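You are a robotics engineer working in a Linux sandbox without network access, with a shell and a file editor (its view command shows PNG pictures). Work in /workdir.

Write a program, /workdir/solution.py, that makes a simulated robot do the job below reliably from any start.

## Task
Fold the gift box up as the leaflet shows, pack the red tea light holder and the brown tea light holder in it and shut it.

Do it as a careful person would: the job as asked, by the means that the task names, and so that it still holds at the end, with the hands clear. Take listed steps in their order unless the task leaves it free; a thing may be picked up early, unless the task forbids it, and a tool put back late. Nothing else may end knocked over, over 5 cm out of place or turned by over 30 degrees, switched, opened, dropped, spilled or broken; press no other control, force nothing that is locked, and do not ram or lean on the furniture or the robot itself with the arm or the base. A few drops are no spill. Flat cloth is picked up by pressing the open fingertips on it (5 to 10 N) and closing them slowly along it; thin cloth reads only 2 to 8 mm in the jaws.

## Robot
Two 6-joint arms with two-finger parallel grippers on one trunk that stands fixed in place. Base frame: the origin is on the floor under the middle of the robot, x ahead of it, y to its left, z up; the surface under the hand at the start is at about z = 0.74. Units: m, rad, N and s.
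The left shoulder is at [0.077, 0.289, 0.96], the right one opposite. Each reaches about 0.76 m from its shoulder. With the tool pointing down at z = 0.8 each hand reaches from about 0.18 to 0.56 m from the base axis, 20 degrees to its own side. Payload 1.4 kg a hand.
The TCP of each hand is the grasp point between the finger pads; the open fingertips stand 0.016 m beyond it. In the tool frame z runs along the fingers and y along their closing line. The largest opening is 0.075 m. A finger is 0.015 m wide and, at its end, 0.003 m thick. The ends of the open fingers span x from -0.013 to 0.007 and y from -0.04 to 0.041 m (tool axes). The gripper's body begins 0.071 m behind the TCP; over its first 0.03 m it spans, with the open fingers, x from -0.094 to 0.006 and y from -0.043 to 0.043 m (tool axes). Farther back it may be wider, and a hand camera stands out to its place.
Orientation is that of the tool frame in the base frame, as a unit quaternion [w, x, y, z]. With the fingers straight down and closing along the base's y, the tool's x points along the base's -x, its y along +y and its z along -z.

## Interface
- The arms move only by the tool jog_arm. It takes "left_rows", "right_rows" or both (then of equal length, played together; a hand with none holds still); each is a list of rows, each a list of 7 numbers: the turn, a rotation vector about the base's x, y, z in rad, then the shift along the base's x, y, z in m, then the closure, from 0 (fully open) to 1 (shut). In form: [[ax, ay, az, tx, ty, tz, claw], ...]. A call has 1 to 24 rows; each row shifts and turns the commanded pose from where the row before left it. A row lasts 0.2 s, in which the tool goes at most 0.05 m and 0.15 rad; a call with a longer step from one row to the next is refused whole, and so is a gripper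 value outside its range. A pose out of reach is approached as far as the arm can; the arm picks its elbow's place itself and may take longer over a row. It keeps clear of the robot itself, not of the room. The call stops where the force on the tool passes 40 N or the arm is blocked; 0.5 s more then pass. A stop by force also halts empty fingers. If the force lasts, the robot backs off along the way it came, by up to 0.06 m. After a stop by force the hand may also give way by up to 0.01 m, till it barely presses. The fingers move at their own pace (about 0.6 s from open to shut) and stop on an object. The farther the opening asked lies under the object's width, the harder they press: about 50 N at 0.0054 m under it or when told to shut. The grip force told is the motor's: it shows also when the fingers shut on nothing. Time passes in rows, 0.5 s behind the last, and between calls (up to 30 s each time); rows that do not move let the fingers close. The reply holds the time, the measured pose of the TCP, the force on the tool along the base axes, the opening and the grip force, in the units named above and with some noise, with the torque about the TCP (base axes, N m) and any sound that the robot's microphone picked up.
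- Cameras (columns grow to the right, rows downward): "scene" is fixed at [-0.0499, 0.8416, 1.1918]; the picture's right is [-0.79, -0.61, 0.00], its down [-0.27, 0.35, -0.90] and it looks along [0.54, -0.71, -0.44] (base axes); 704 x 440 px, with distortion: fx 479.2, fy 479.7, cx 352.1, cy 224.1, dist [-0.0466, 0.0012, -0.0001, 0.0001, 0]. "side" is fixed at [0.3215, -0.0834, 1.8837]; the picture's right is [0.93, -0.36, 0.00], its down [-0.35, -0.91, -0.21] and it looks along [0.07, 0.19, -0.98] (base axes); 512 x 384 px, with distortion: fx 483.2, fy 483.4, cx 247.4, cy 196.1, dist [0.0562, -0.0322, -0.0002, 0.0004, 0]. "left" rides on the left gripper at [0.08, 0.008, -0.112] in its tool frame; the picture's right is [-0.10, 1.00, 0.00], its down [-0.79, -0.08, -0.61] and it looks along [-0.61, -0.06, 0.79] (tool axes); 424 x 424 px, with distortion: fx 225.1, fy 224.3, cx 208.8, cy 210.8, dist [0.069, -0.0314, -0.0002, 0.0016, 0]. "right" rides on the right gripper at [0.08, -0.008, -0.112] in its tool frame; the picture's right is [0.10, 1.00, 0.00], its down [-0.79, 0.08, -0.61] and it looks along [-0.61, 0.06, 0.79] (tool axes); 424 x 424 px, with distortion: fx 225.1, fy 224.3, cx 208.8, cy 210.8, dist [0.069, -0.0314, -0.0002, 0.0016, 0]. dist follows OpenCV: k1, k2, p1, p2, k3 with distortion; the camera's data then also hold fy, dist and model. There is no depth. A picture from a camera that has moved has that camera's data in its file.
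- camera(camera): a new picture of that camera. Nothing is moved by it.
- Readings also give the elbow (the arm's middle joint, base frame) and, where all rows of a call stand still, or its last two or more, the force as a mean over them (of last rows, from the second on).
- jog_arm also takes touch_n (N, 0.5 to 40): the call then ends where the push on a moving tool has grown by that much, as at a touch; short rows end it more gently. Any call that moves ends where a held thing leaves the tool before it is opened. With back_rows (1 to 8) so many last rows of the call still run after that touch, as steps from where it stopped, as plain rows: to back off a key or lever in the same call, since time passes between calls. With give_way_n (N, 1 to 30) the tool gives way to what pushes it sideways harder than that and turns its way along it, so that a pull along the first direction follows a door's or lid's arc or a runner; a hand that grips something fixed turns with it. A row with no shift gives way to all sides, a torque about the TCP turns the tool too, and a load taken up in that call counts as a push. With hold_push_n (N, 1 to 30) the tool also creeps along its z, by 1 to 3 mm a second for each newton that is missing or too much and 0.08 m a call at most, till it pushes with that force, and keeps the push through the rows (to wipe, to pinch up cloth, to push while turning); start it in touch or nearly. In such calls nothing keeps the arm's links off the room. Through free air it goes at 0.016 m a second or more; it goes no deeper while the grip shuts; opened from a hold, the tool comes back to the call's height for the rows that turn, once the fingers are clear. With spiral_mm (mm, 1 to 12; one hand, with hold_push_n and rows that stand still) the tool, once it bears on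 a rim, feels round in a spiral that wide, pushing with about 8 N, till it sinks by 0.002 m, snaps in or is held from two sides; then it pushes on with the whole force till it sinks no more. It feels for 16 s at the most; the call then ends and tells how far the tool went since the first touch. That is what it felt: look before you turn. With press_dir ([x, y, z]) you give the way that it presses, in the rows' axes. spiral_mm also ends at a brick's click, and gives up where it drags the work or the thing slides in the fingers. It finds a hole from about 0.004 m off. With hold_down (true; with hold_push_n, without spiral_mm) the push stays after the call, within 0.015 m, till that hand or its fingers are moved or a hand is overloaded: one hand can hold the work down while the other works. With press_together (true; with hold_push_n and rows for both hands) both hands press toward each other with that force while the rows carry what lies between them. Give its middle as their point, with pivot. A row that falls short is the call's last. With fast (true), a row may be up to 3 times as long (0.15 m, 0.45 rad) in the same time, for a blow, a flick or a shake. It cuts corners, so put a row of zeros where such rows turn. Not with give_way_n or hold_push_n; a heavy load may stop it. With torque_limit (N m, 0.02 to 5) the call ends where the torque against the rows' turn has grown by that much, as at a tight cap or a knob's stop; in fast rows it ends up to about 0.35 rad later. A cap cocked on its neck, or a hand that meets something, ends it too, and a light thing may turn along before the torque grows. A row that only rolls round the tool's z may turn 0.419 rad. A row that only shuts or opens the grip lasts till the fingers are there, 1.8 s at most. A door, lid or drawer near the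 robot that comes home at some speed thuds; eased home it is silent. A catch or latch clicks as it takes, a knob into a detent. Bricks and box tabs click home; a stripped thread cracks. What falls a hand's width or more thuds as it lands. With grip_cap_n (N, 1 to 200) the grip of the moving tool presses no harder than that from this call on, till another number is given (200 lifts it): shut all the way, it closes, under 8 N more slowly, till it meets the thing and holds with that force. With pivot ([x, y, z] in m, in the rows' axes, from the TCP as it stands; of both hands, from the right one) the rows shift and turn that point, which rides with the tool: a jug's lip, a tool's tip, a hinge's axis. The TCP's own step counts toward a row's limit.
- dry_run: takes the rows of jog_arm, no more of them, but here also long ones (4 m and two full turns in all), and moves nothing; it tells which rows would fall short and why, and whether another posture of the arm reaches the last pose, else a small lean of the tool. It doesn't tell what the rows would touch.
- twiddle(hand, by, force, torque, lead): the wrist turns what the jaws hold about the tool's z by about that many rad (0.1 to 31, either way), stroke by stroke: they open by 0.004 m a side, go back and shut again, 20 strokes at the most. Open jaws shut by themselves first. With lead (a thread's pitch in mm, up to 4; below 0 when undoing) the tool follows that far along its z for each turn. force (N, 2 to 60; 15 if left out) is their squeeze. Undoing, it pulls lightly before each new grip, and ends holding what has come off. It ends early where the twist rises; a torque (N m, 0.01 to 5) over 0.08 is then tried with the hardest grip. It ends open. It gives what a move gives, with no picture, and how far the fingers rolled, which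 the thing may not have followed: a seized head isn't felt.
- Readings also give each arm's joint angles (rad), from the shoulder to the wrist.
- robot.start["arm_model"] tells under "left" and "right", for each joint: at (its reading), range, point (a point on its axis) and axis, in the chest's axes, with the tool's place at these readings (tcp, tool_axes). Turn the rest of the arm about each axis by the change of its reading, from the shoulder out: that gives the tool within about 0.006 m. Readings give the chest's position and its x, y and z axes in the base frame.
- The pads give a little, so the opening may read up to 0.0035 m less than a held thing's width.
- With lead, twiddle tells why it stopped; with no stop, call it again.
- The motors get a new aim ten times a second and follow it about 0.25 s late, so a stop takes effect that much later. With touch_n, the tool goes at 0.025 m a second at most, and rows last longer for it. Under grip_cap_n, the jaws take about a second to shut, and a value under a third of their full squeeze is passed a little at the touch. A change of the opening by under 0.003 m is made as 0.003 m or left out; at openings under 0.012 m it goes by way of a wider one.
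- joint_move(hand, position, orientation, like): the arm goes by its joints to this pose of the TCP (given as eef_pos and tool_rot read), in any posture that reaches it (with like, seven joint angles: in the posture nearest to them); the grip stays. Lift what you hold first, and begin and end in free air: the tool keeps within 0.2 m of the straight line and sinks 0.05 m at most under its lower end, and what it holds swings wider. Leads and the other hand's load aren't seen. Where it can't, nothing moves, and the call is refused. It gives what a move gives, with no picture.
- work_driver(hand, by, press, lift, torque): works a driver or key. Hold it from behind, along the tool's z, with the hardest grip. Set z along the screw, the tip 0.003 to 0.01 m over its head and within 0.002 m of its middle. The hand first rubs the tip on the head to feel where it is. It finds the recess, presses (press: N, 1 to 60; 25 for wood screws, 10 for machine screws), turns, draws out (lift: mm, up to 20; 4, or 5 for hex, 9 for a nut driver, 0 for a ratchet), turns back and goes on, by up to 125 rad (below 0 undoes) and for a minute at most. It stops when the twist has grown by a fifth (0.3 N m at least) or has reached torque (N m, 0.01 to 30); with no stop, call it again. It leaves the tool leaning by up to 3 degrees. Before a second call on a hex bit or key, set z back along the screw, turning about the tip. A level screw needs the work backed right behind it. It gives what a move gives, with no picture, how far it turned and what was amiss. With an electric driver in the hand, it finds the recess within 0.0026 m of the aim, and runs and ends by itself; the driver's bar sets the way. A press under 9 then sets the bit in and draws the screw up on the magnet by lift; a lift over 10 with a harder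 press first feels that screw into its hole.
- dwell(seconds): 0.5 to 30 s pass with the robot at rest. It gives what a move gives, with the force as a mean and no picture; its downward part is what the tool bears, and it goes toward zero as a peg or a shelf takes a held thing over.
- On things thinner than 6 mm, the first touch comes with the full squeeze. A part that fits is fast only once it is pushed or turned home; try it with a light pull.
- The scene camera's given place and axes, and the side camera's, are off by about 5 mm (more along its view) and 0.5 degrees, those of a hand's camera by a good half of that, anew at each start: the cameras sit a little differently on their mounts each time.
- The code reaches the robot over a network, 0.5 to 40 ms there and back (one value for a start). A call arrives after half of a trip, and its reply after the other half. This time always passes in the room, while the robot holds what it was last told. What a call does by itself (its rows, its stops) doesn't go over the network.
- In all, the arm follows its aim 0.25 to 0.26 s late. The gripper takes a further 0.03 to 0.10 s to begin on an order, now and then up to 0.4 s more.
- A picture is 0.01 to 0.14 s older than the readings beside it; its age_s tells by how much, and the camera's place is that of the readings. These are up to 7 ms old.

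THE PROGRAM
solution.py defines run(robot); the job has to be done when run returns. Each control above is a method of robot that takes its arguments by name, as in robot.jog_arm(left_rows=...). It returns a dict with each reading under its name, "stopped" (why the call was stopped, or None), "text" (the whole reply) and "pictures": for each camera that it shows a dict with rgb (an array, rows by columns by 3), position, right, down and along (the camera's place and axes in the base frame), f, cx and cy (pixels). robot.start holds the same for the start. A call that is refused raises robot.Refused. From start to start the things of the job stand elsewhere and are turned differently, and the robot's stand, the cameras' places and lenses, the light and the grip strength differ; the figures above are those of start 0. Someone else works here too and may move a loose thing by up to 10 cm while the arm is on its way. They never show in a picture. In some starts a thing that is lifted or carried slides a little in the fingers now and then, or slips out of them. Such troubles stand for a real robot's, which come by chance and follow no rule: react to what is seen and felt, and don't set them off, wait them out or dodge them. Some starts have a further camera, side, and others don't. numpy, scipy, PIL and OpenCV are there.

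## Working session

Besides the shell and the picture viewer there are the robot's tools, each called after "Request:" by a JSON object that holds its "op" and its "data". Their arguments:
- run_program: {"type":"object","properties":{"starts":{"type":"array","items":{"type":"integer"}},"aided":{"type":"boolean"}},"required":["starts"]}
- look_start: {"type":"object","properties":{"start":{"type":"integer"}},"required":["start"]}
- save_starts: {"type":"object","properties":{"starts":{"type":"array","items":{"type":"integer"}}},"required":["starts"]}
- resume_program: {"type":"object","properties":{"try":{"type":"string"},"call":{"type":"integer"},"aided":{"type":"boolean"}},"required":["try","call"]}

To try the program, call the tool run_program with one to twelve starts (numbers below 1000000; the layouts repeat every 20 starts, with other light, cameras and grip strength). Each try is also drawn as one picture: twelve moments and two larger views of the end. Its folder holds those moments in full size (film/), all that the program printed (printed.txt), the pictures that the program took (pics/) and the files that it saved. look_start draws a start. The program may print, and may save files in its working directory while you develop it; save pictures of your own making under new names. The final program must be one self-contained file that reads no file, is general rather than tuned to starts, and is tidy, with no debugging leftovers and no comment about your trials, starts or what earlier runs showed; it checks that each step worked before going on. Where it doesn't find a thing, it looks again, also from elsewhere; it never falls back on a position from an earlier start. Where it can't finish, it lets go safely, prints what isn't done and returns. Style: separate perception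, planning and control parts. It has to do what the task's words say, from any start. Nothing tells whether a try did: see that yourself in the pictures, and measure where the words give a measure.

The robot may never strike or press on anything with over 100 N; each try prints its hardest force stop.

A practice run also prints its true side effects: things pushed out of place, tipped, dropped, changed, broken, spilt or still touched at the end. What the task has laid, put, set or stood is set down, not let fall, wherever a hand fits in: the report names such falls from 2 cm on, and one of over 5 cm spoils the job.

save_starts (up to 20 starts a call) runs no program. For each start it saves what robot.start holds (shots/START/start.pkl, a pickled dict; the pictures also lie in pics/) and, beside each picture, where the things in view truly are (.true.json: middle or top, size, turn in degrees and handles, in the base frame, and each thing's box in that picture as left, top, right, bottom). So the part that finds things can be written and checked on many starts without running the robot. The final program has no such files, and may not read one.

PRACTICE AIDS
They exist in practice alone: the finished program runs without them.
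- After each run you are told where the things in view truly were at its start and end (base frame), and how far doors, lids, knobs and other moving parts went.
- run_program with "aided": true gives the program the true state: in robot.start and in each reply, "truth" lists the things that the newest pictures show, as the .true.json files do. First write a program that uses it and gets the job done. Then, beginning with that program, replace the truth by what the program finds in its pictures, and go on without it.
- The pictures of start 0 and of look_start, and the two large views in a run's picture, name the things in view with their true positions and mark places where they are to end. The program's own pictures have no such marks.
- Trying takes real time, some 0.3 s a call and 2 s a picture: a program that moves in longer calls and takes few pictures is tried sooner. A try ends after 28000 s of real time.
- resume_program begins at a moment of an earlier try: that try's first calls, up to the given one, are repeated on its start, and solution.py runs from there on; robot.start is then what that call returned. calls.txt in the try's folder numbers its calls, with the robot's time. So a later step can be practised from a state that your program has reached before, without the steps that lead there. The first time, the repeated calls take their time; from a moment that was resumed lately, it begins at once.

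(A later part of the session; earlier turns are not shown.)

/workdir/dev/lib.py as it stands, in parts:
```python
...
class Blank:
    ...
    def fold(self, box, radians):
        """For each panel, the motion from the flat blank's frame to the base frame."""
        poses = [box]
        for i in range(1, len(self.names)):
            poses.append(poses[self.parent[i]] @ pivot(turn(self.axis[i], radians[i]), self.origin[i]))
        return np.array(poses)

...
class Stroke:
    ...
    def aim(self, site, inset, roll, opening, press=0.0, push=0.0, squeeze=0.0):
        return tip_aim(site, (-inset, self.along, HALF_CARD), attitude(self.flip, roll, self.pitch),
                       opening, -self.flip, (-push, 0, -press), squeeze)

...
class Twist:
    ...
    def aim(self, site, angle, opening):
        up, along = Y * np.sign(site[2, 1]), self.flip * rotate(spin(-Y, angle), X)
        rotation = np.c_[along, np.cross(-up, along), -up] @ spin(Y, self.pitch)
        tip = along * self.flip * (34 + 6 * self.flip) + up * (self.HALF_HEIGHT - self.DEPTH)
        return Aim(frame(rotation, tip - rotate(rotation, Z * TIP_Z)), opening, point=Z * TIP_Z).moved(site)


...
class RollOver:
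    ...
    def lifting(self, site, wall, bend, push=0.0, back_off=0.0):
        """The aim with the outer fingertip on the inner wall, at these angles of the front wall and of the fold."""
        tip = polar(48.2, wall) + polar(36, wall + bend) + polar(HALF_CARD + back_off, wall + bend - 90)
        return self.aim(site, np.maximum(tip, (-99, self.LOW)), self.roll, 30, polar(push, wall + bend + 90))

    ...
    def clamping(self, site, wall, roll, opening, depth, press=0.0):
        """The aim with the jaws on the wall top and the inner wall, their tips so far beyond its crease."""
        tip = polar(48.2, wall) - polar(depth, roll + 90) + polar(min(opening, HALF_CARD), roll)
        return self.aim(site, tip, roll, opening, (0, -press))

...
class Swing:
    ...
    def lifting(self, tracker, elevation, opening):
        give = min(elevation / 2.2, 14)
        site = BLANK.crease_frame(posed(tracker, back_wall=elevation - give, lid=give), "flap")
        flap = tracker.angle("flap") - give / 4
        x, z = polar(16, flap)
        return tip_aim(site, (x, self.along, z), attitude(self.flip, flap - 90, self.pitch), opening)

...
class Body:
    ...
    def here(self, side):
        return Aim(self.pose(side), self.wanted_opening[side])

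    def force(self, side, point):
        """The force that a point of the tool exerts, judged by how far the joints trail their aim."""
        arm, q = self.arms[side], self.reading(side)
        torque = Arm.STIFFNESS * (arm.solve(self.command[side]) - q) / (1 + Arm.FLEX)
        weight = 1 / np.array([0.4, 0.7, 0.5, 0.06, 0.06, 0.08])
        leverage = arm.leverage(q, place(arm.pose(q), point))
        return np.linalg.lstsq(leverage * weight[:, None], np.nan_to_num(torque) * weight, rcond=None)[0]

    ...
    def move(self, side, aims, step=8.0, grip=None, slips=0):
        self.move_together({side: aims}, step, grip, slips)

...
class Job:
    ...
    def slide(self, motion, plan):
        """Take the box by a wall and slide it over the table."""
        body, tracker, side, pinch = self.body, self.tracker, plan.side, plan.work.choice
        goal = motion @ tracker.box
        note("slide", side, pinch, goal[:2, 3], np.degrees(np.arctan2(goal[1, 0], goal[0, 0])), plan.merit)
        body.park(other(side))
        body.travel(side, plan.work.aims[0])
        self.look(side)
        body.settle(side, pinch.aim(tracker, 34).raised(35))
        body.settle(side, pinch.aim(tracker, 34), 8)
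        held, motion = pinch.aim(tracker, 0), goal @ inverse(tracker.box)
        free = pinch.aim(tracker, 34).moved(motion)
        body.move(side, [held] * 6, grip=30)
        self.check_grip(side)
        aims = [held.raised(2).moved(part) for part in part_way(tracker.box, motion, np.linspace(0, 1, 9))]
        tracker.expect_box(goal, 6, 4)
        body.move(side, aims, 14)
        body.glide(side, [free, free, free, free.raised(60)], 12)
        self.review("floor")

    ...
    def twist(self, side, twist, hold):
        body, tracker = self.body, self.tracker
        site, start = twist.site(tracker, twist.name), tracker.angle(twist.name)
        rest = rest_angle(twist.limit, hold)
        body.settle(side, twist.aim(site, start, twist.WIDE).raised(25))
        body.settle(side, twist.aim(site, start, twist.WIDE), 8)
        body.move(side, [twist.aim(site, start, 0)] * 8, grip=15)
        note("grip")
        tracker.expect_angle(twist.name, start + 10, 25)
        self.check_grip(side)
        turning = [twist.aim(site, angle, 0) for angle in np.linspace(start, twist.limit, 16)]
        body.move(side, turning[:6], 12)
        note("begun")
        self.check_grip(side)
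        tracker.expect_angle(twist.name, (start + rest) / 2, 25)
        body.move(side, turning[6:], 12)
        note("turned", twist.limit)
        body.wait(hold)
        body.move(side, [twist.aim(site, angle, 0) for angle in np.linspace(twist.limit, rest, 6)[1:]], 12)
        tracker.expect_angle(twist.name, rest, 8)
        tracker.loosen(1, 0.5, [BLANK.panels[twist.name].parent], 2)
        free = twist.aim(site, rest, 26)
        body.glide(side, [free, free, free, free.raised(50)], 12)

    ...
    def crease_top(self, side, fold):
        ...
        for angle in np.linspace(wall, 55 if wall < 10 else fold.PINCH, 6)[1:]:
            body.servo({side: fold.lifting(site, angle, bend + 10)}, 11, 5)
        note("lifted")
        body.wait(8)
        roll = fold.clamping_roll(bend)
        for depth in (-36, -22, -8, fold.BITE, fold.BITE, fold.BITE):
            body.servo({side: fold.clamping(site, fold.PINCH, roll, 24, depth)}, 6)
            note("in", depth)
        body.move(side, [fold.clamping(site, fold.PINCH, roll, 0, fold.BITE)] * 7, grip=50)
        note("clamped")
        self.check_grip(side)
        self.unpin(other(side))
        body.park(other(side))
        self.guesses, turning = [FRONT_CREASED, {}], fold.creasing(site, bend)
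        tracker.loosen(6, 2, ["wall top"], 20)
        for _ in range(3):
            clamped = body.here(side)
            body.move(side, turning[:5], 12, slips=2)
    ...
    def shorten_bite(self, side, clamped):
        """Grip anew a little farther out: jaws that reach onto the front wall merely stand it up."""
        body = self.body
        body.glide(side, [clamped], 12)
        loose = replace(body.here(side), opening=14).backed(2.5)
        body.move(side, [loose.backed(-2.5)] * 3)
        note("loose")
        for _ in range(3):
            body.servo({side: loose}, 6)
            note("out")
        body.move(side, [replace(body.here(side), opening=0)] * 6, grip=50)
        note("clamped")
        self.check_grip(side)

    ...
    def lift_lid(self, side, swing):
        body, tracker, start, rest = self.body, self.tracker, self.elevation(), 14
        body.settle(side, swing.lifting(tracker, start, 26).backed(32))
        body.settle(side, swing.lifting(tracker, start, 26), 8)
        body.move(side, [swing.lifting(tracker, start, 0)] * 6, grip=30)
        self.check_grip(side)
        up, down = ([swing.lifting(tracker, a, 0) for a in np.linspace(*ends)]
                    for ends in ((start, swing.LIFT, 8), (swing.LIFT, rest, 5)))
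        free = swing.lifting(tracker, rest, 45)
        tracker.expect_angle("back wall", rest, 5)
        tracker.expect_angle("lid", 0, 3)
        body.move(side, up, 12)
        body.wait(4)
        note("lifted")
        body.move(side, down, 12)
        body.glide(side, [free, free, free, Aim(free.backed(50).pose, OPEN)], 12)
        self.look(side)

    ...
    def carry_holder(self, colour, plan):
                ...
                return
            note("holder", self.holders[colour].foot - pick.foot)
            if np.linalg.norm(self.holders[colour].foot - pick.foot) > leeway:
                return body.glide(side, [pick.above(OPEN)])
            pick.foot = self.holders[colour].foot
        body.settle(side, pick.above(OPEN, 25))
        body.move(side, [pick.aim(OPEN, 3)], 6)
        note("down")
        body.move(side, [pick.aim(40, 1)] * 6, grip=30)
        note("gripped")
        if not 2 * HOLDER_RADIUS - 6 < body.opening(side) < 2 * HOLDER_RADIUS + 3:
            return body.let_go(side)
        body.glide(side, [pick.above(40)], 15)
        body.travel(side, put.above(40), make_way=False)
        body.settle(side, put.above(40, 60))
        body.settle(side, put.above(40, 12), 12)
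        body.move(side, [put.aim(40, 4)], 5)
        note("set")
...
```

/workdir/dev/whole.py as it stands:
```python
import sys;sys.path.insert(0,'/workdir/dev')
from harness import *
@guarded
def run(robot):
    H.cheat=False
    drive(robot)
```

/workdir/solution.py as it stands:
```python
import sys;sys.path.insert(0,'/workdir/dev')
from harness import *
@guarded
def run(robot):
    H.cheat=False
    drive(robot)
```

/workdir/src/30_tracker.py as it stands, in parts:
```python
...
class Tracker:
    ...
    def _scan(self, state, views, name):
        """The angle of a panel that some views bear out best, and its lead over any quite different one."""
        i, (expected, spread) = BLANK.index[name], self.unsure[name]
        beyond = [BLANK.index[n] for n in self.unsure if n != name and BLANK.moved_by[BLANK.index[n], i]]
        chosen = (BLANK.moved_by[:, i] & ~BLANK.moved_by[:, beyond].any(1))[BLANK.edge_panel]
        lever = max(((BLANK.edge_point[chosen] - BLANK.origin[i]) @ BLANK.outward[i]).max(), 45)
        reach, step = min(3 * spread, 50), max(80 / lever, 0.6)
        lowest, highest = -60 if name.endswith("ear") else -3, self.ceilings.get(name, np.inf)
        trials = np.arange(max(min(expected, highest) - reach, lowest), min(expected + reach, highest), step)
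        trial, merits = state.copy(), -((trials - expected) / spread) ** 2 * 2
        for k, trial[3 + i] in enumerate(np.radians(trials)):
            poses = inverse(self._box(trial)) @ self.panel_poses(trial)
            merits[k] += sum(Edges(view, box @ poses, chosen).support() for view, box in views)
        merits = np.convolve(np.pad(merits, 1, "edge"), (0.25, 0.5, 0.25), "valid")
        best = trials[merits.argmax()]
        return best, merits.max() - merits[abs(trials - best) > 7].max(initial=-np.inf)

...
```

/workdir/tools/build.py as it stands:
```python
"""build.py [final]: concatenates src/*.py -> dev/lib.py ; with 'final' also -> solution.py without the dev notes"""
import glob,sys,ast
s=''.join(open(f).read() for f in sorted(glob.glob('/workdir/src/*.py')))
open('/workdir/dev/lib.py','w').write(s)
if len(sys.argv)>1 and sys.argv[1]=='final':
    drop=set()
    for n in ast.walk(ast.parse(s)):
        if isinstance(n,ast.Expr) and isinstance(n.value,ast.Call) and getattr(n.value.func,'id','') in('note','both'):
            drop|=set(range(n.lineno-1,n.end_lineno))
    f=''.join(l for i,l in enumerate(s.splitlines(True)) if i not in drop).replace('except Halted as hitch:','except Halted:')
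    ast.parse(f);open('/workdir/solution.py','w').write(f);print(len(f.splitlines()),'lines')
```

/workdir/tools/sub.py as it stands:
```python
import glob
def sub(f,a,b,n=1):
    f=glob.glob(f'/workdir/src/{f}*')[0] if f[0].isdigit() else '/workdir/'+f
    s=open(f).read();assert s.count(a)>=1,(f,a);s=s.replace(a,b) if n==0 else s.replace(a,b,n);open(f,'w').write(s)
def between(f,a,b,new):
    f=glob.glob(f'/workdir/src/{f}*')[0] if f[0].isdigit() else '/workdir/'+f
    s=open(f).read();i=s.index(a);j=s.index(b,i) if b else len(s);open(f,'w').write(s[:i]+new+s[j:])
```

```bash
cd /workdir; cat src/60_control.py; grep -n "class Twist" -A48 src/50_planning.py
```

```text
# ======================================================================================
# Control
# ======================================================================================

class Halted(Exception):
    """The robot stopped a move or could not follow it."""


class Body:
    """Moves the arms to aims and takes pictures, keeping the tracker in step."""

    def __init__(self, robot):
        self.robot, self.reply = robot, robot.start
        self.arms = {side: Arm(robot.start["arm_model"][side], robot.start["chest position"]) for side in SIDES}
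        self.tracker = Tracker(self.arms)
        self.planner = Planner(self.tracker)
        self.command = {side: self.read_pose(side) for side in SIDES}
        self.wanted_opening = {side: OPEN for side in SIDES}
        self.mount_shifts = {side: [] for side in SIDES}
        self.table_colours = {side: [] for side in SIDES}
        self.lenses = {}
        self.holding = {}
        self.clicks = 0

    def read_pose(self, side):
        w, x, y, z = self.reply[side + "_tool_rot"]
        return frame(Rotation.from_quat([x, y, z, w]).as_matrix(), 1000 * np.array(self.reply[side + "_eef_pos"]))

    def reading(self, side):
        """The joint angles as read, less what the links give under the present load."""
        q, aimed = self.arms[side].solve(np.array([self.read_pose(side), self.command[side]]))
        if np.isnan(q).any():
            return np.array(self.reply[side + "_joint angles"])[Arm.JOINTS]
        return q - Arm.FLEX * np.nan_to_num(aimed - q)

    def opening(self, side):
        return 1000 * self.reply[side + "_gripper_width"]

    def pose(self, side):
        return self.tracker.hand_pose(side, self.reading(side))

    def here(self, side):
        return Aim(self.pose(side), self.wanted_opening[side])

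    def force(self, side, point):
        """The force that a point of the tool exerts, judged by how far the joints trail their aim."""
        arm, q = self.arms[side], self.reading(side)
        torque = Arm.STIFFNESS * (arm.solve(self.command[side]) - q) / (1 + Arm.FLEX)
        weight = 1 / np.array([0.4, 0.7, 0.5, 0.06, 0.06, 0.08])
        leverage = arm.leverage(q, place(arm.pose(q), point))
        return np.linalg.lstsq(leverage * weight[:, None], np.nan_to_num(torque) * weight, rcond=None)[0]

    def lag(self, side):
        """How far a hand's point is from where it was last sent."""
        sent = self.holding[side]
        return np.linalg.norm(place(self.pose(side), sent.point) - place(sent.pose, sent.point))

    def _rows(self, paths, step):
        """Rows that take each hand through its aims, in step with the other hand.

        Also gives the commanded poses before and after the rows, and the aim that each row is heading for.
        """
        goals = {side: self.arms[side].pose(self.planner.joints(side, aims)[1]) for side, aims in paths.items()}
        if np.isnan(list(goals.values())).any():
            raise Halted("an aim is out of reach")
        rows, commands, heading_for = {side: [] for side in paths}, {side: [self.command[side]] for side in paths}, []
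        for k in range(len(next(iter(paths.values())))):
            ways = {side: way_between(commands[side][-1], goals[side][k]) for side in paths}
            count = 1 + int(max(max(np.linalg.norm(way[:3]) / 0.14, np.linalg.norm(way[3:]) / step)
                                for way in ways.values()))
            heading_for += [k] * count
            for side, aims in paths.items():
                start, opening = commands[side][-1], aims[k - 1].opening if k else self.wanted_opening[side]
                for share in np.arange(1, count + 1) / count:
                    closure = np.clip(1 - (opening + share * (aims[k].opening - opening)) / OPEN, 0, 1)
                    rows[side].append(np.r_[ways[side] / np.repeat([count, 1000 * count], 3), closure].tolist())
                    commands[side].append(blend(start, goals[side][k], share))
        return rows, commands, heading_for

    def _fall_short(self, last_rows, report):
        """Work out where the commands stand after a row, given by its two ends, was not followed to its end."""
        short = 1000 * float((re.findall(r"short by ([\d.]+) m", report) or [0])[0])
        for side, (start, end) in last_rows.items():
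            self.command[side] = blend(end, start, min(short / (np.linalg.norm(end[:3, 3] - start[:3, 3]) + 0.1), 1))

    def move_together(self, paths, step=8.0, grip=None, slips=0):
        """Take hands through their aims, by at most `step` a row, with the grip limited to `grip` newtons.

        Card that folds between the jaws feels like a thing slipping out; so many `slips` are passed over.
        """
        rows, commands, heading_for = self._rows(paths, step)
        options = {} if grip is None else {"grip_cap_n": grip}
        for first in range(0, len(heading_for), 24):
            batch = {side + "_rows": rows[side][first:first + 24] for side in rows}
            self.reply = self.robot.jog_arm(**batch, **options)
            self.clicks += self.reply.get("heard", "").count("click")
            trouble = self.reply["stopped"] or next((v for k, v in self.reply.items() if "reach" in k), "")
            row = min(first + int((re.findall(r"row (\d+)", trouble) or [24])[0]), len(heading_for)) - 1
            for side in paths:
                self.command[side], self.wanted_opening[side] = commands[side][row + 1], OPEN * (1 - rows[side][row][6])
            if self.reply["stopped"]:
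                self.command = {side: self.read_pose(side) for side in SIDES}
            elif trouble:
                self._fall_short({side: commands[side][row:row + 2] for side in paths}, trouble)
            if slips and "left the tool" in trouble:
                note("slip", row)
                for side in set(self.holding) - set(paths):
                    self.move(side, [self.holding[side]], slips=slips - 1)
                return self.move_together({side: aims[heading_for[row]:] for side, aims in paths.items()},
                                          step, grip, slips - 1)
            if trouble:
                raise Halted(trouble)
        self.holding.update({side: aims[-1] for side, aims in paths.items()})

    def move(self, side, aims, step=8.0, grip=None, slips=0):
        self.move_together({side: aims}, step, grip, slips)

    def servo(self, aims, limit, step=6.0, grip=None):
        """Go to an aim with each hand, leading it by what it now trails, up to about `limit` newtons."""
        paths = {}
        for side, aim in aims.items():
            arm, reading = self.arms[side], self.reading(side)
            most = limit * np.linalg.norm(arm.leverage(reading, place(arm.pose(reading), aim.point)), axis=1)
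            lead = np.clip(arm.solve(self.command[side]) - reading, -most / Arm.STIFFNESS, most / Arm.STIFFNESS)
            pose = self.tracker.hand_pose(side, self.tracker.joints_for(side, aim.pose)[1] + lead)
            paths[side] = [Aim(pose, aim.opening, point=aim.point)]
        self.move_together(paths, step, grip, slips=5)

    def glide(self, side, aims, step=20.0):
        """Move through free air; the next move then starts from where the hand has truly come to rest."""
        try:
            self.move(side, aims, step)
        except Halted:
            self.planner.missed[side].append(aims[-1].pose)
            raise
        self.command[side] = self.read_pose(side)
        del self.holding[side]

    def settle(self, side, aim, step=20.0):
        """Go through free air to an aim and correct what the joints' friction leaves."""
        for _ in range(3):
            self.glide(side, [aim], step)
            if np.linalg.norm(place(self.pose(side), aim.point) - place(aim.pose, aim.point)) < 2.0:
                break

    def way_out(self, side, usual):
        """The direction in which to free a hand: the usual one, or towards its shoulder if the arm is stretched."""
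        if self.reading(side)[2] > Arm.STRETCHED + 0.1:
            return usual
        return unit((self.arms[side].points[0] - self.pose(side)[:3, 3]) * (1, 1, 0))

    def rise(self, side, aside=0.0, height=75.0):
        """Lift a hand until its fingertips are that high above the table, first going so far to free it."""
        here = self.here(side).moved(frame(origin=self.way_out(side, X) * aside))
        lowest = carry(here.pose, fingertip(np.array([-1, 1]), self.opening(side)))[:, 2].min()
        if aside or lowest < TABLE + height - 8:
            self.glide(side, [here.raised(4)] * (aside > 0) + [here.raised(max(TABLE + height - lowest, 4))])

    def _route(self, side, aim):
        second, arm = other(side), self.arms[other(side)]
        joints = np.array([self.reading(second), arm.solve(self.command[second])])
        spheres = arm.spheres(np.where(np.isnan(joints), joints[0], joints), self.opening(second))
        opening = max(aim.opening, self.opening(side))
        return self.planner.route(side, self.reading(side), aim, opening, spheres.reshape(-1, 3))

    def travel(self, side, aim, make_way=True):
        """Go through free air to an aim, if need be after sending the other arm out of the way."""
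        for attempt in range(3):
            try:
                self.rise(side, 15 * attempt)
                route, room = self._route(side, aim)
                if make_way and (room < 0.6 or attempt):
                    self.park(other(side))
                    route, room = self._route(side, aim)
                if room > 0:
                    return self.glide(side, route, 45.0)
            except Halted:
                pass
        raise Halted("no free way")

    def wait(self, seconds):
        for part in np.diff(np.r_[0:seconds:30, seconds]):
            self.reply = self.robot.dwell(seconds=float(part))

    def place_view(self, view):
        """Give a view the best pose now known for it."""
        if self.mount_shifts[view.side]:
            view.mount = frame(origin=np.median(self.mount_shifts[view.side], 0)) @ view.given_mount
        view.pose = self.tracker.camera_pose(view)

    def view(self, side):
        """A new picture from a hand's camera."""
        picture, second = self.robot.camera(camera=side)["pictures"][side], other(side)
        view = HandView(picture, side, self.reading(side), self.read_pose(side))
        shifts, colours = self.mount_shifts[side], self.table_colours[side]
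        if self.opening(side) > OPEN - 0.5 and len(shifts) < 7 and self.pose(side)[2, 3] > TABLE + 50:
            shifts += [shift for shift in [mount_shift(view)] if shift is not None]
        self.place_view(view)
        view.hide_own_hand(self.opening(side))
        if side not in self.lenses:
            self.lenses[side] = deepcopy(view)
        true = self.reading(second) + self.tracker.state[Tracker.OFFSETS[second]]
        view.hide_spheres(self.arms[second].spheres(true, self.opening(second)), SPHERE_RADII)
        if len(colours) < 5:
            colours.append(view.table_colour())
        view.classify(np.median(colours, 0))
        return view

    def view_of(self, target, sides=SIDES, **where):
        """A picture of a point of the table from above."""
        options = self.planner.rate_card_room(viewing_options(np.array(target, float), **where), spare=2)
        plan = self.planner.choose(options, sides=sides)
        if plan.side is None:
            raise Halted("no place to look from")
        self.travel(plan.side, plan.work.aims[0])
        return self.view(plan.side)

    def park(self, side):
        way = 1 if side == "left" else -1
        aim = tip_aim(np.eye(4), (235, way * 520, 925), spin(Z, way * 55 + 90) @ attitude(1), OPEN)
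        if np.linalg.norm(aim.pose[:3, 3] - self.pose(side)[:3, 3]) > 30:
            self.travel(side, aim, make_way=False)

    def back_out(self, side):
        """Move a hand a little way up and back, by plain steps that need no plan."""
        step = 0.005 * (Z + self.way_out(side, -self.read_pose(side)[:3, 2]))
        row = [0.0, 0.0, 0.0, *step, 1 - self.wanted_opening[side] / OPEN]
        self.reply = self.robot.jog_arm(**{side + "_rows": [row] * 3})
        self.command[side] = self.read_pose(side)

    def let_go(self, side):
        """Ease a hand off whatever it touches or holds and lift it clear."""
        for attempt in range(5):
            try:
                ease = 12 * (self.opening(side) > 1)
                loose = Aim(self.pose(side), min(max(self.opening(side) + ease, self.wanted_opening[side]), OPEN))
                self.glide(side, [loose] * 4 + [loose.backed(ease)] * (attempt == 0), 8)
                self.rise(side, 10 * attempt)
                return self.glide(side, [Aim(self.pose(side), OPEN)] * 3)
            except Halted:
                self.back_out(side)
322:class Twist:
323-    """The jaws take an ear by its top edge and turn it round its crease, up to `limit`, holding its side upright."""
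324-
325-    name: str
326-    flip: int
327-    pitch: float
328-    limit: float
329-
330-    DEPTH = 14.0
331-    HALF_HEIGHT = 21.5
332-    WIDE = 48.0
333-
334-    @staticmethod
335-    def site(tracker, name):
336-        return BLANK.crease_frame(posed(tracker, **{BLANK.panels[name].parent: 89}), name)
337-
338-    def aim(self, site, angle, opening):
339-        up, along = Y * np.sign(site[2, 1]), self.flip * rotate(spin(-Y, angle), X)
340-        rotation = np.c_[along, np.cross(-up, along), -up] @ spin(Y, self.pitch)
341-        tip = along * self.flip * (34 + 6 * self.flip) + up * (self.HALF_HEIGHT - self.DEPTH)
342-        return Aim(frame(rotation, tip - rotate(rotation, Z * TIP_Z)), opening, point=Z * TIP_Z).moved(site)
343-
344-
345-def twist_options(planner, name, goal):
346-    site, start, options = Twist.site(planner.tracker, name), planner.tracker.angle(name), []
347-    limits = [goal] + [limit for limit in (105, 75) if start + 60 < limit < goal]
348-    for flip, pitch, limit in product((1, -1), (0, -12, 12, -24, 24), limits):
349-        twist = Twist(name, flip, pitch, limit)
350-        first = twist.aim(site, start, twist.WIDE)
351-        aims = [first.raised(45), first] + [twist.aim(site, a, 0) for a in np.linspace(start, limit, 6)[1:]]
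352-        options.append(Option(twist, aims, abs(pitch) / 100 + 0.2 * (limit < goal) + 0.1 * (limit < 100 < goal)))
353-    return planner.rate_card_room(options, [name, BLANK.panels[name].parent])
354-
355-
356-@dataclass
357-class RollOver:
358-    """Two passes of one hand that make the double front wall.  Points are in the frame of its crease.
359-
360-    In the first, the outer finger goes under the inner wall and lifts the front wall by it.  The jaws
361-    then clamp the wall top and the inner wall together, so that only the outer of their two creases
362-    is broken; the inner one keeps its spring, which later drives the tabs into their slots.  In the
363-    second pass the outer finger holds the front wall up while the inner one folds the inner wall
364-    down, and both squeeze.
365-    """
366-
367-    flip: int
368-    pitch: float
369-    along: float
370-    roll: float
```

```bash
cd /workdir; grep -n " grip | " runs/120_start1[24]*/out.txt | grep -v "w[0-9] " | cut -c1-130 | head -30; grep -c " grip " runs/114_start180/out.txt; grep -E "^[0-9]+ grip \| " runs/114_start180/out.txt | cut -c1-120
```

```text
runs/120_start121/out.txt:97:245 grip | r [ -93.1 -105.9   30.7] F[ 0 -1  1] f4 w20 g0 | I6 L87 LF-10 R89? T9 LB-13 RF-20? RB-20
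runs/120_start121/out.txt:105:268 grip | r [ -93.1 -106.1   30. ] F[0 0 1] f7 w19 g0 | I6 L87 LF-11 R89? T9 LB-13 RF-20? RB-20
runs/120_start121/out.txt:113:296 grip | r [ -89.1 -107.1   32.5] F[0 0 0] f2 w18 g0 | I6 L87 LF-10 R89? T9 LB-13 RF-20? RB-20
runs/120_start121/out.txt:121:319 grip | r [ -93.1 -107.    30.2] F[ 0 -1  1] f3 w16 g0 | I6 L87 LF-10 R89? T9 LB-13 RF-20? RB-20
runs/120_start121/out.txt:129:343 grip | r [ -92.  -105.9   29.8] F[0 0 1] f1 w16 g0 | I6 L87 LF-10 R89? T9 LB-13 RF-20? RB-20
runs/120_start121/out.txt:137:367 grip | r [ -93.9 -106.3   29.8] F[0 0 1] f4 w18 g0 | I6 L87 LF-10 R89? T9 LB-13 RF-20? RB-20
runs/120_start124/out.txt:91:269 grip | r [ -93.7 -106.4   30. ] F[0 0 1] f5 w12 g0 | RB-13 R87? RF-10? LB-13? L87 LF-13 T4 I10
runs/120_start124/out.txt:103:306 grip | r [  94.1 -119.    32.4] F[0 0 0] f7 w17 g0 | RB-13 R88 RF-10 LB-13? L88? LF83 T4 I10
runs/120_start124/out.txt:111:333 grip | r [  94.6 -116.8   28.7] F[0 0 1] f3 w18 g0 | RB-13 R88 RF-11 LB-13? L88? LF83 T4 I10
runs/120_start124/out.txt:119:361 grip | r [  93.8 -119.9   28.1] F[-1  1  3] f2 w18 g0 | RB-13 R88 RF-11 LB-13? L88? LF83 T4 I10
runs/120_start124/out.txt:127:391 grip | r [  96.3 -116.8   32.9] F[ 0  0 -1] f9 w16 g0 | RB-13 R88 RF-11 LB-13? L88? LF83 T4 I10
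runs/120_start124/out.txt:135:418 grip | r [  96.4 -118.8   33.3] F[0 0 0] f6 w16 g0 | RB-13 R88 RF-12 LB-13? L88? LF83 T4 I10
runs/120_start124/out.txt:143:444 grip | r [  93.7 -118.5   29. ] F[-1  0  2] f7 w15 g0 | RB-13 R88 RF-11 LB-13? L88? LF83 T4 I10
runs/120_start127/out.txt:117:349 grip | r [ -93.  -107.5   31.9] F[ 0  0 -1] f2 w18 g0 | I3 T11 RF-31? LF-14 RB-31? R89? LB-14 L8
runs/120_start127/out.txt:125:375 grip | r [ -93.5 -104.7   30.4] F[0 0 1] f3 w18 g0 | I3 T11 RF-31? LF-13 RB-31? R89? LB-14 L88
runs/120_start127/out.txt:133:398 grip | r [ -95.5 -106.3   29.3] F[0 0 2] f4 w18 g0 | I3 T11 RF-31? LF-12 RB-31? R89? LB-14 L88
runs/120_start127/out.txt:153:465 grip | r [ 106.1 -114.4   29.6] F[0 0 1] f9 w15 g0 | I3 T11 RF-31 LF83? RB-31 R90 LB-14 L88?
runs/120_start127/out.txt:161:490 grip | r [ 108.9 -113.3   30.1] F[0 0 1] f5 w18 g0 | I3 T11 RF-32 LF83? RB-31 R89 LB-13 L88?
runs/120_start127/out.txt:169:518 grip | r [ 108.2 -113.2   29.9] F[0 0 1] f8 w18 g0 | I3 T11 RF-32 LF83? RB-31 R89 LB-13 L88?
runs/120_start127/out.txt:177:544 grip | r [ 105.9 -114.4   28.2] F[-1  0  2] f4 w15 g0 | I3 T11 RF-32 LF83? RB-31 R89 LB-13 L88?
runs/120_start127/out.txt:185:572 grip | r [ 106.7 -113.7   30.3] F[0 0 0] f2 w18 g0 | I3 T11 RF-30 LF83? RB-31 R89 LB-13 L88?
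runs/120_start127/out.txt:193:601 grip | r [ 104.6 -113.4   30.3] F[0 0 0] f4 w18 g0 | I3 T11 RF-28 LF83? RB-31 R89 LB-13 L88?
runs/120_start140/out.txt:88:237 grip | r [ -92.7 -106.2   29.8] F[0 0 1] f2 w16 g0 | L85 LB-8 R87? LF-8 RB-13 T10 RF-13?
runs/120_start140/out.txt:96:262 grip | r [ -93.  -104.    28.7] F[ 0 -1  2] f1 w18 g0 | L85 LB-8 R87? LF-8 RB-13 T10 RF-13?
runs/120_start140/out.txt:104:286 grip | r [ -90.5 -105.3   31. ] F[ 0  0 -1] f5 w16 g0 | L85 LB-8 R87? LF-9 RB-13 T10 RF-13?
runs/120_start140/out.txt:124:348 grip | r [  95.4 -118.3   28.1] F[0 0 1] f2 w18 g0 | L86? LB-8 R87 LF83? RB-13 T10 RF-13
runs/120_start140/out.txt:132:372 grip | r [  95.2 -118.2   27.8] F[0 0 1] f3 w15 g0 | L86? LB-8 R88 LF83 RB-13? T10 RF-13
runs/120_start140/out.txt:140:395 grip | r [  94.1 -117.9   27.2] F[0 0 1] f7 w15 g0 | L86? LB-8 R88 LF83? RB-13 T10 RF-13
runs/120_start140/out.txt:148:418 grip | r [  94.8 -116.4   28.6] F[0 0 0] f12 w18 g0 | L86? LB-8 R88 LF83? RB-13 T10 RF-13
runs/120_start140/out.txt:156:442 grip | r [  96.2 -118.8   28.5] F[0 0 1] f10 w15 g0 | L86? LB-8 R88 LF83? RB-13 T10 RF-13
26
235 grip | r [ -91.7 -105.7   30.3] F[0 0 1] f7 w13 g0 | LB-8 L85 LF-8 RB-19 R88? I9 T2 RF-19?
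272 grip | r [ 101.4 -116.5   30.5] F[0 0 0] f3 w2 g49 | LB-8 L85? LF83? RB-19 R88 I9 T2 RF-20
294 grip | l [-93.2 106.3  29.9] F[0 1 3] f4 w7 g0 | LB-4 L86 LF83 RB-19 R89 I9 T2 RF83
318 grip | l [ 99.5 115.3  29.2] F[0 0 0] f5 w3 g13 | LB88 L86 LF83 RB-19 R89 I9 T2 RF82
```

```bash
cd /workdir; cat > /tmp/e.py <<'EOF'
from sub import *
sub('60','''    def servo(self, aims, limit, step=6.0, grip=None):''','''    def clamp(self, side, aim, force):
        """Close the jaws until they press, with no more than a force."""
        for _ in range(4):
            self.move(side, [aim] * 6, grip=force)
            if self.reply[side + "_grasp_force"] > force / 3:
                break

    def servo(self, aims, limit, step=6.0, grip=None):''')
sub('70','''        body.move(side, [held] * 6, grip=30)
''','''        body.clamp(side, held, 30)
''')
sub('70','''        body.move(side, [twist.aim(site, start, 0)] * 8, grip=15)
''','''        body.clamp(side, twist.aim(site, start, 0), 15)
''')
sub('70','''        body.move(side, [fold.clamping(site, fold.PINCH, roll, 0, fold.BITE)] * 7, grip=50)
''','''        body.clamp(side, fold.clamping(site, fold.PINCH, roll, 0, fold.BITE), 50)
''')
sub('70','''        body.move(side, [replace(body.here(side), opening=0)] * 6, grip=50)
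''','''        body.clamp(side, replace(body.here(side), opening=0), 50)
''')
sub('70','''        body.move(side, [swing.lifting(tracker, start, 0)] * 6, grip=30)
''','''        body.clamp(side, swing.lifting(tracker, start, 0), 30)
''')
sub('70','''        body.move(side, [pick.aim(40, 1)] * 6, grip=30)
''','''        body.clamp(side, pick.aim(40, 1), 30)
''')
sub('30','-60 if name.endswith("ear") else -3','-45 if name.endswith("ear") else -3')
EOF
PYTHONPATH=tools python3 /tmp/e.py; python3 tools/build.py; grep -hE "^[0-9]+ (gripped|clamped) \| " runs/114_start18*/out.txt runs/102_start*/out.txt | cut -c1-70 | awk '{print $2,$(NF-3),$(NF-2),$(NF-1),$NF}' | head -0; grep -hE "^[0-9]+ (gripped|clamped) \| " runs/114_start18*/out.txt runs/102_start*/out.txt | grep -oE "(gripped|clamped)|w[0-9]+ g[0-9]+" | paste - - | sort | uniq -c | sort -k2,2 -k1,1nr | head -50; sed -n 415,470p src/30_tracker.py
```

```text
      2 clamped	w2 g52
      1 clamped	w2 g50
      1 clamped	w2 g59
      1 clamped	w3 g52
      1 clamped	w3 g56
      1 clamped	w3 g60
      5 gripped	w56 g26
      4 gripped	w55 g30
      4 gripped	w56 g30
      3 gripped	w55 g26
      2 gripped	w55 g31
      2 gripped	w56 g28
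      1 gripped	w54 g28
      1 gripped	w55 g25
      1 gripped	w55 g27
      1 gripped	w56 g25
      1 gripped	w56 g29
      1 gripped	w56 g31
            found, targets = edges.match(reach)
            weight = found * edges.trust * trust[edges.panel] / self.PIXEL_NOISE ** 2
            if reach > 8:
                weight *= np.where(edges.kind == edges.OUTLINE, 1, 0.1)
            state, information = self._pull(state, edges, targets, weight, max(0.7, reach / 4), prior)
        return state, information

    def _scan(self, state, views, name):
        """The angle of a panel that some views bear out best, and its lead over any quite different one."""
        i, (expected, spread) = BLANK.index[name], self.unsure[name]
        beyond = [BLANK.index[n] for n in self.unsure if n != name and BLANK.moved_by[BLANK.index[n], i]]
        chosen = (BLANK.moved_by[:, i] & ~BLANK.moved_by[:, beyond].any(1))[BLANK.edge_panel]
        lever = max(((BLANK.edge_point[chosen] - BLANK.origin[i]) @ BLANK.outward[i]).max(), 45)
        reach, step = min(3 * spread, 50), max(80 / lever, 0.6)
        lowest, highest = -45 if name.endswith("ear") else -3, self.ceilings.get(name, np.inf)
        trials = np.arange(max(min(expected, highest) - reach, lowest), min(expected + reach, highest), step)
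        trial, merits = state.copy(), -((trials - expected) / spread) ** 2 * 2
        for k, trial[3 + i] in enumerate(np.radians(trials)):
            poses = inverse(self._box(trial)) @ self.panel_poses(trial)
            merits[k] += sum(Edges(view, box @ poses, chosen).support() for view, box in views)
        merits = np.convolve(np.pad(merits, 1, "edge"), (0.25, 0.5, 0.25), "valid")
        best = trials[merits.argmax()]
        return best, merits.max() - merits[abs(trials - best) > 7].max(initial=-np.inf)

    def _searched(self, reach, view, prior):
        """The likeliest state in which the box covers the card that the view shows."""
        poses = self.panel_poses()
        self._place_camera(self.state, view)
        for share in (1, 0.4, 0.15):
            poses = search_box([view], poses, share * reach, np.linspace(-1, 1, 13) * share * reach / 4) @ poses
        edges = Edges(view, poses)
        return self._pull(self.state, edges, edges.pixel, 1 / self.PIXEL_NOISE ** 2, np.inf, prior)[0]

    def _sure_panels(self):
        return ~BLANK.moved_by[:, [BLANK.index[name] for name in self.unsure]].any(1)

    def _share_found(self, state, view, panels):
        """How much of these panels' plain edges the view shows where a state puts them."""
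        edges = Edges(view, self.panel_poses(state), panels[BLANK.edge_panel])
        found = edges.match(2.0)[0]
        weight = edges.trust * (edges.kind <= edges.DARK_BAND) * np.where(found | edges.uncovered(), 1, 0.3)
        return weight @ found / (weight.sum() + 5)

    def _fit_box(self, view, search):
        """Fit the panels whose angles are known: near where they are expected, or else after a search."""
        sure, fits, tight = self._sure_panels(), [], self.covariance.copy()
        for reaches, around in (((10, 6), 0), ((28, 20, 12, 7), 0), ((10, 6), 60), ((20, 12, 7), 60)):
            self.covariance = tight.copy()
            self._widen(around / 2, around / 8)
            prior = np.linalg.inv(self.covariance)
            first = self._searched(max(around, search), view, prior) if around or search else self.state
            state = self._settle(first, (*reaches, 4), view, prior, 0.03 + 0.97 * sure)[0]
            support = Edges(view, self.panel_poses(state), sure[BLANK.edge_panel]).support()
            fits.append((support - around / 4, state, self.covariance))
            if self._share_found(state, view, sure) > 0.85:
                break
```

```bash
cd /workdir; cat > /tmp/e.py <<'EOF'
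from sub import *
sub('30','''        trials = np.arange(max(min(expected, highest) - reach, lowest), min(expected + reach, highest), step)
''','''        middle = np.clip(expected, lowest, highest)
        trials = np.arange(max(middle - reach, lowest), min(middle + reach, highest), step)
''')
EOF
PYTHONPATH=tools python3 /tmp/e.py; python3 tools/build.py; cp dev/whole.py solution.py
```

```text
(no output)
```

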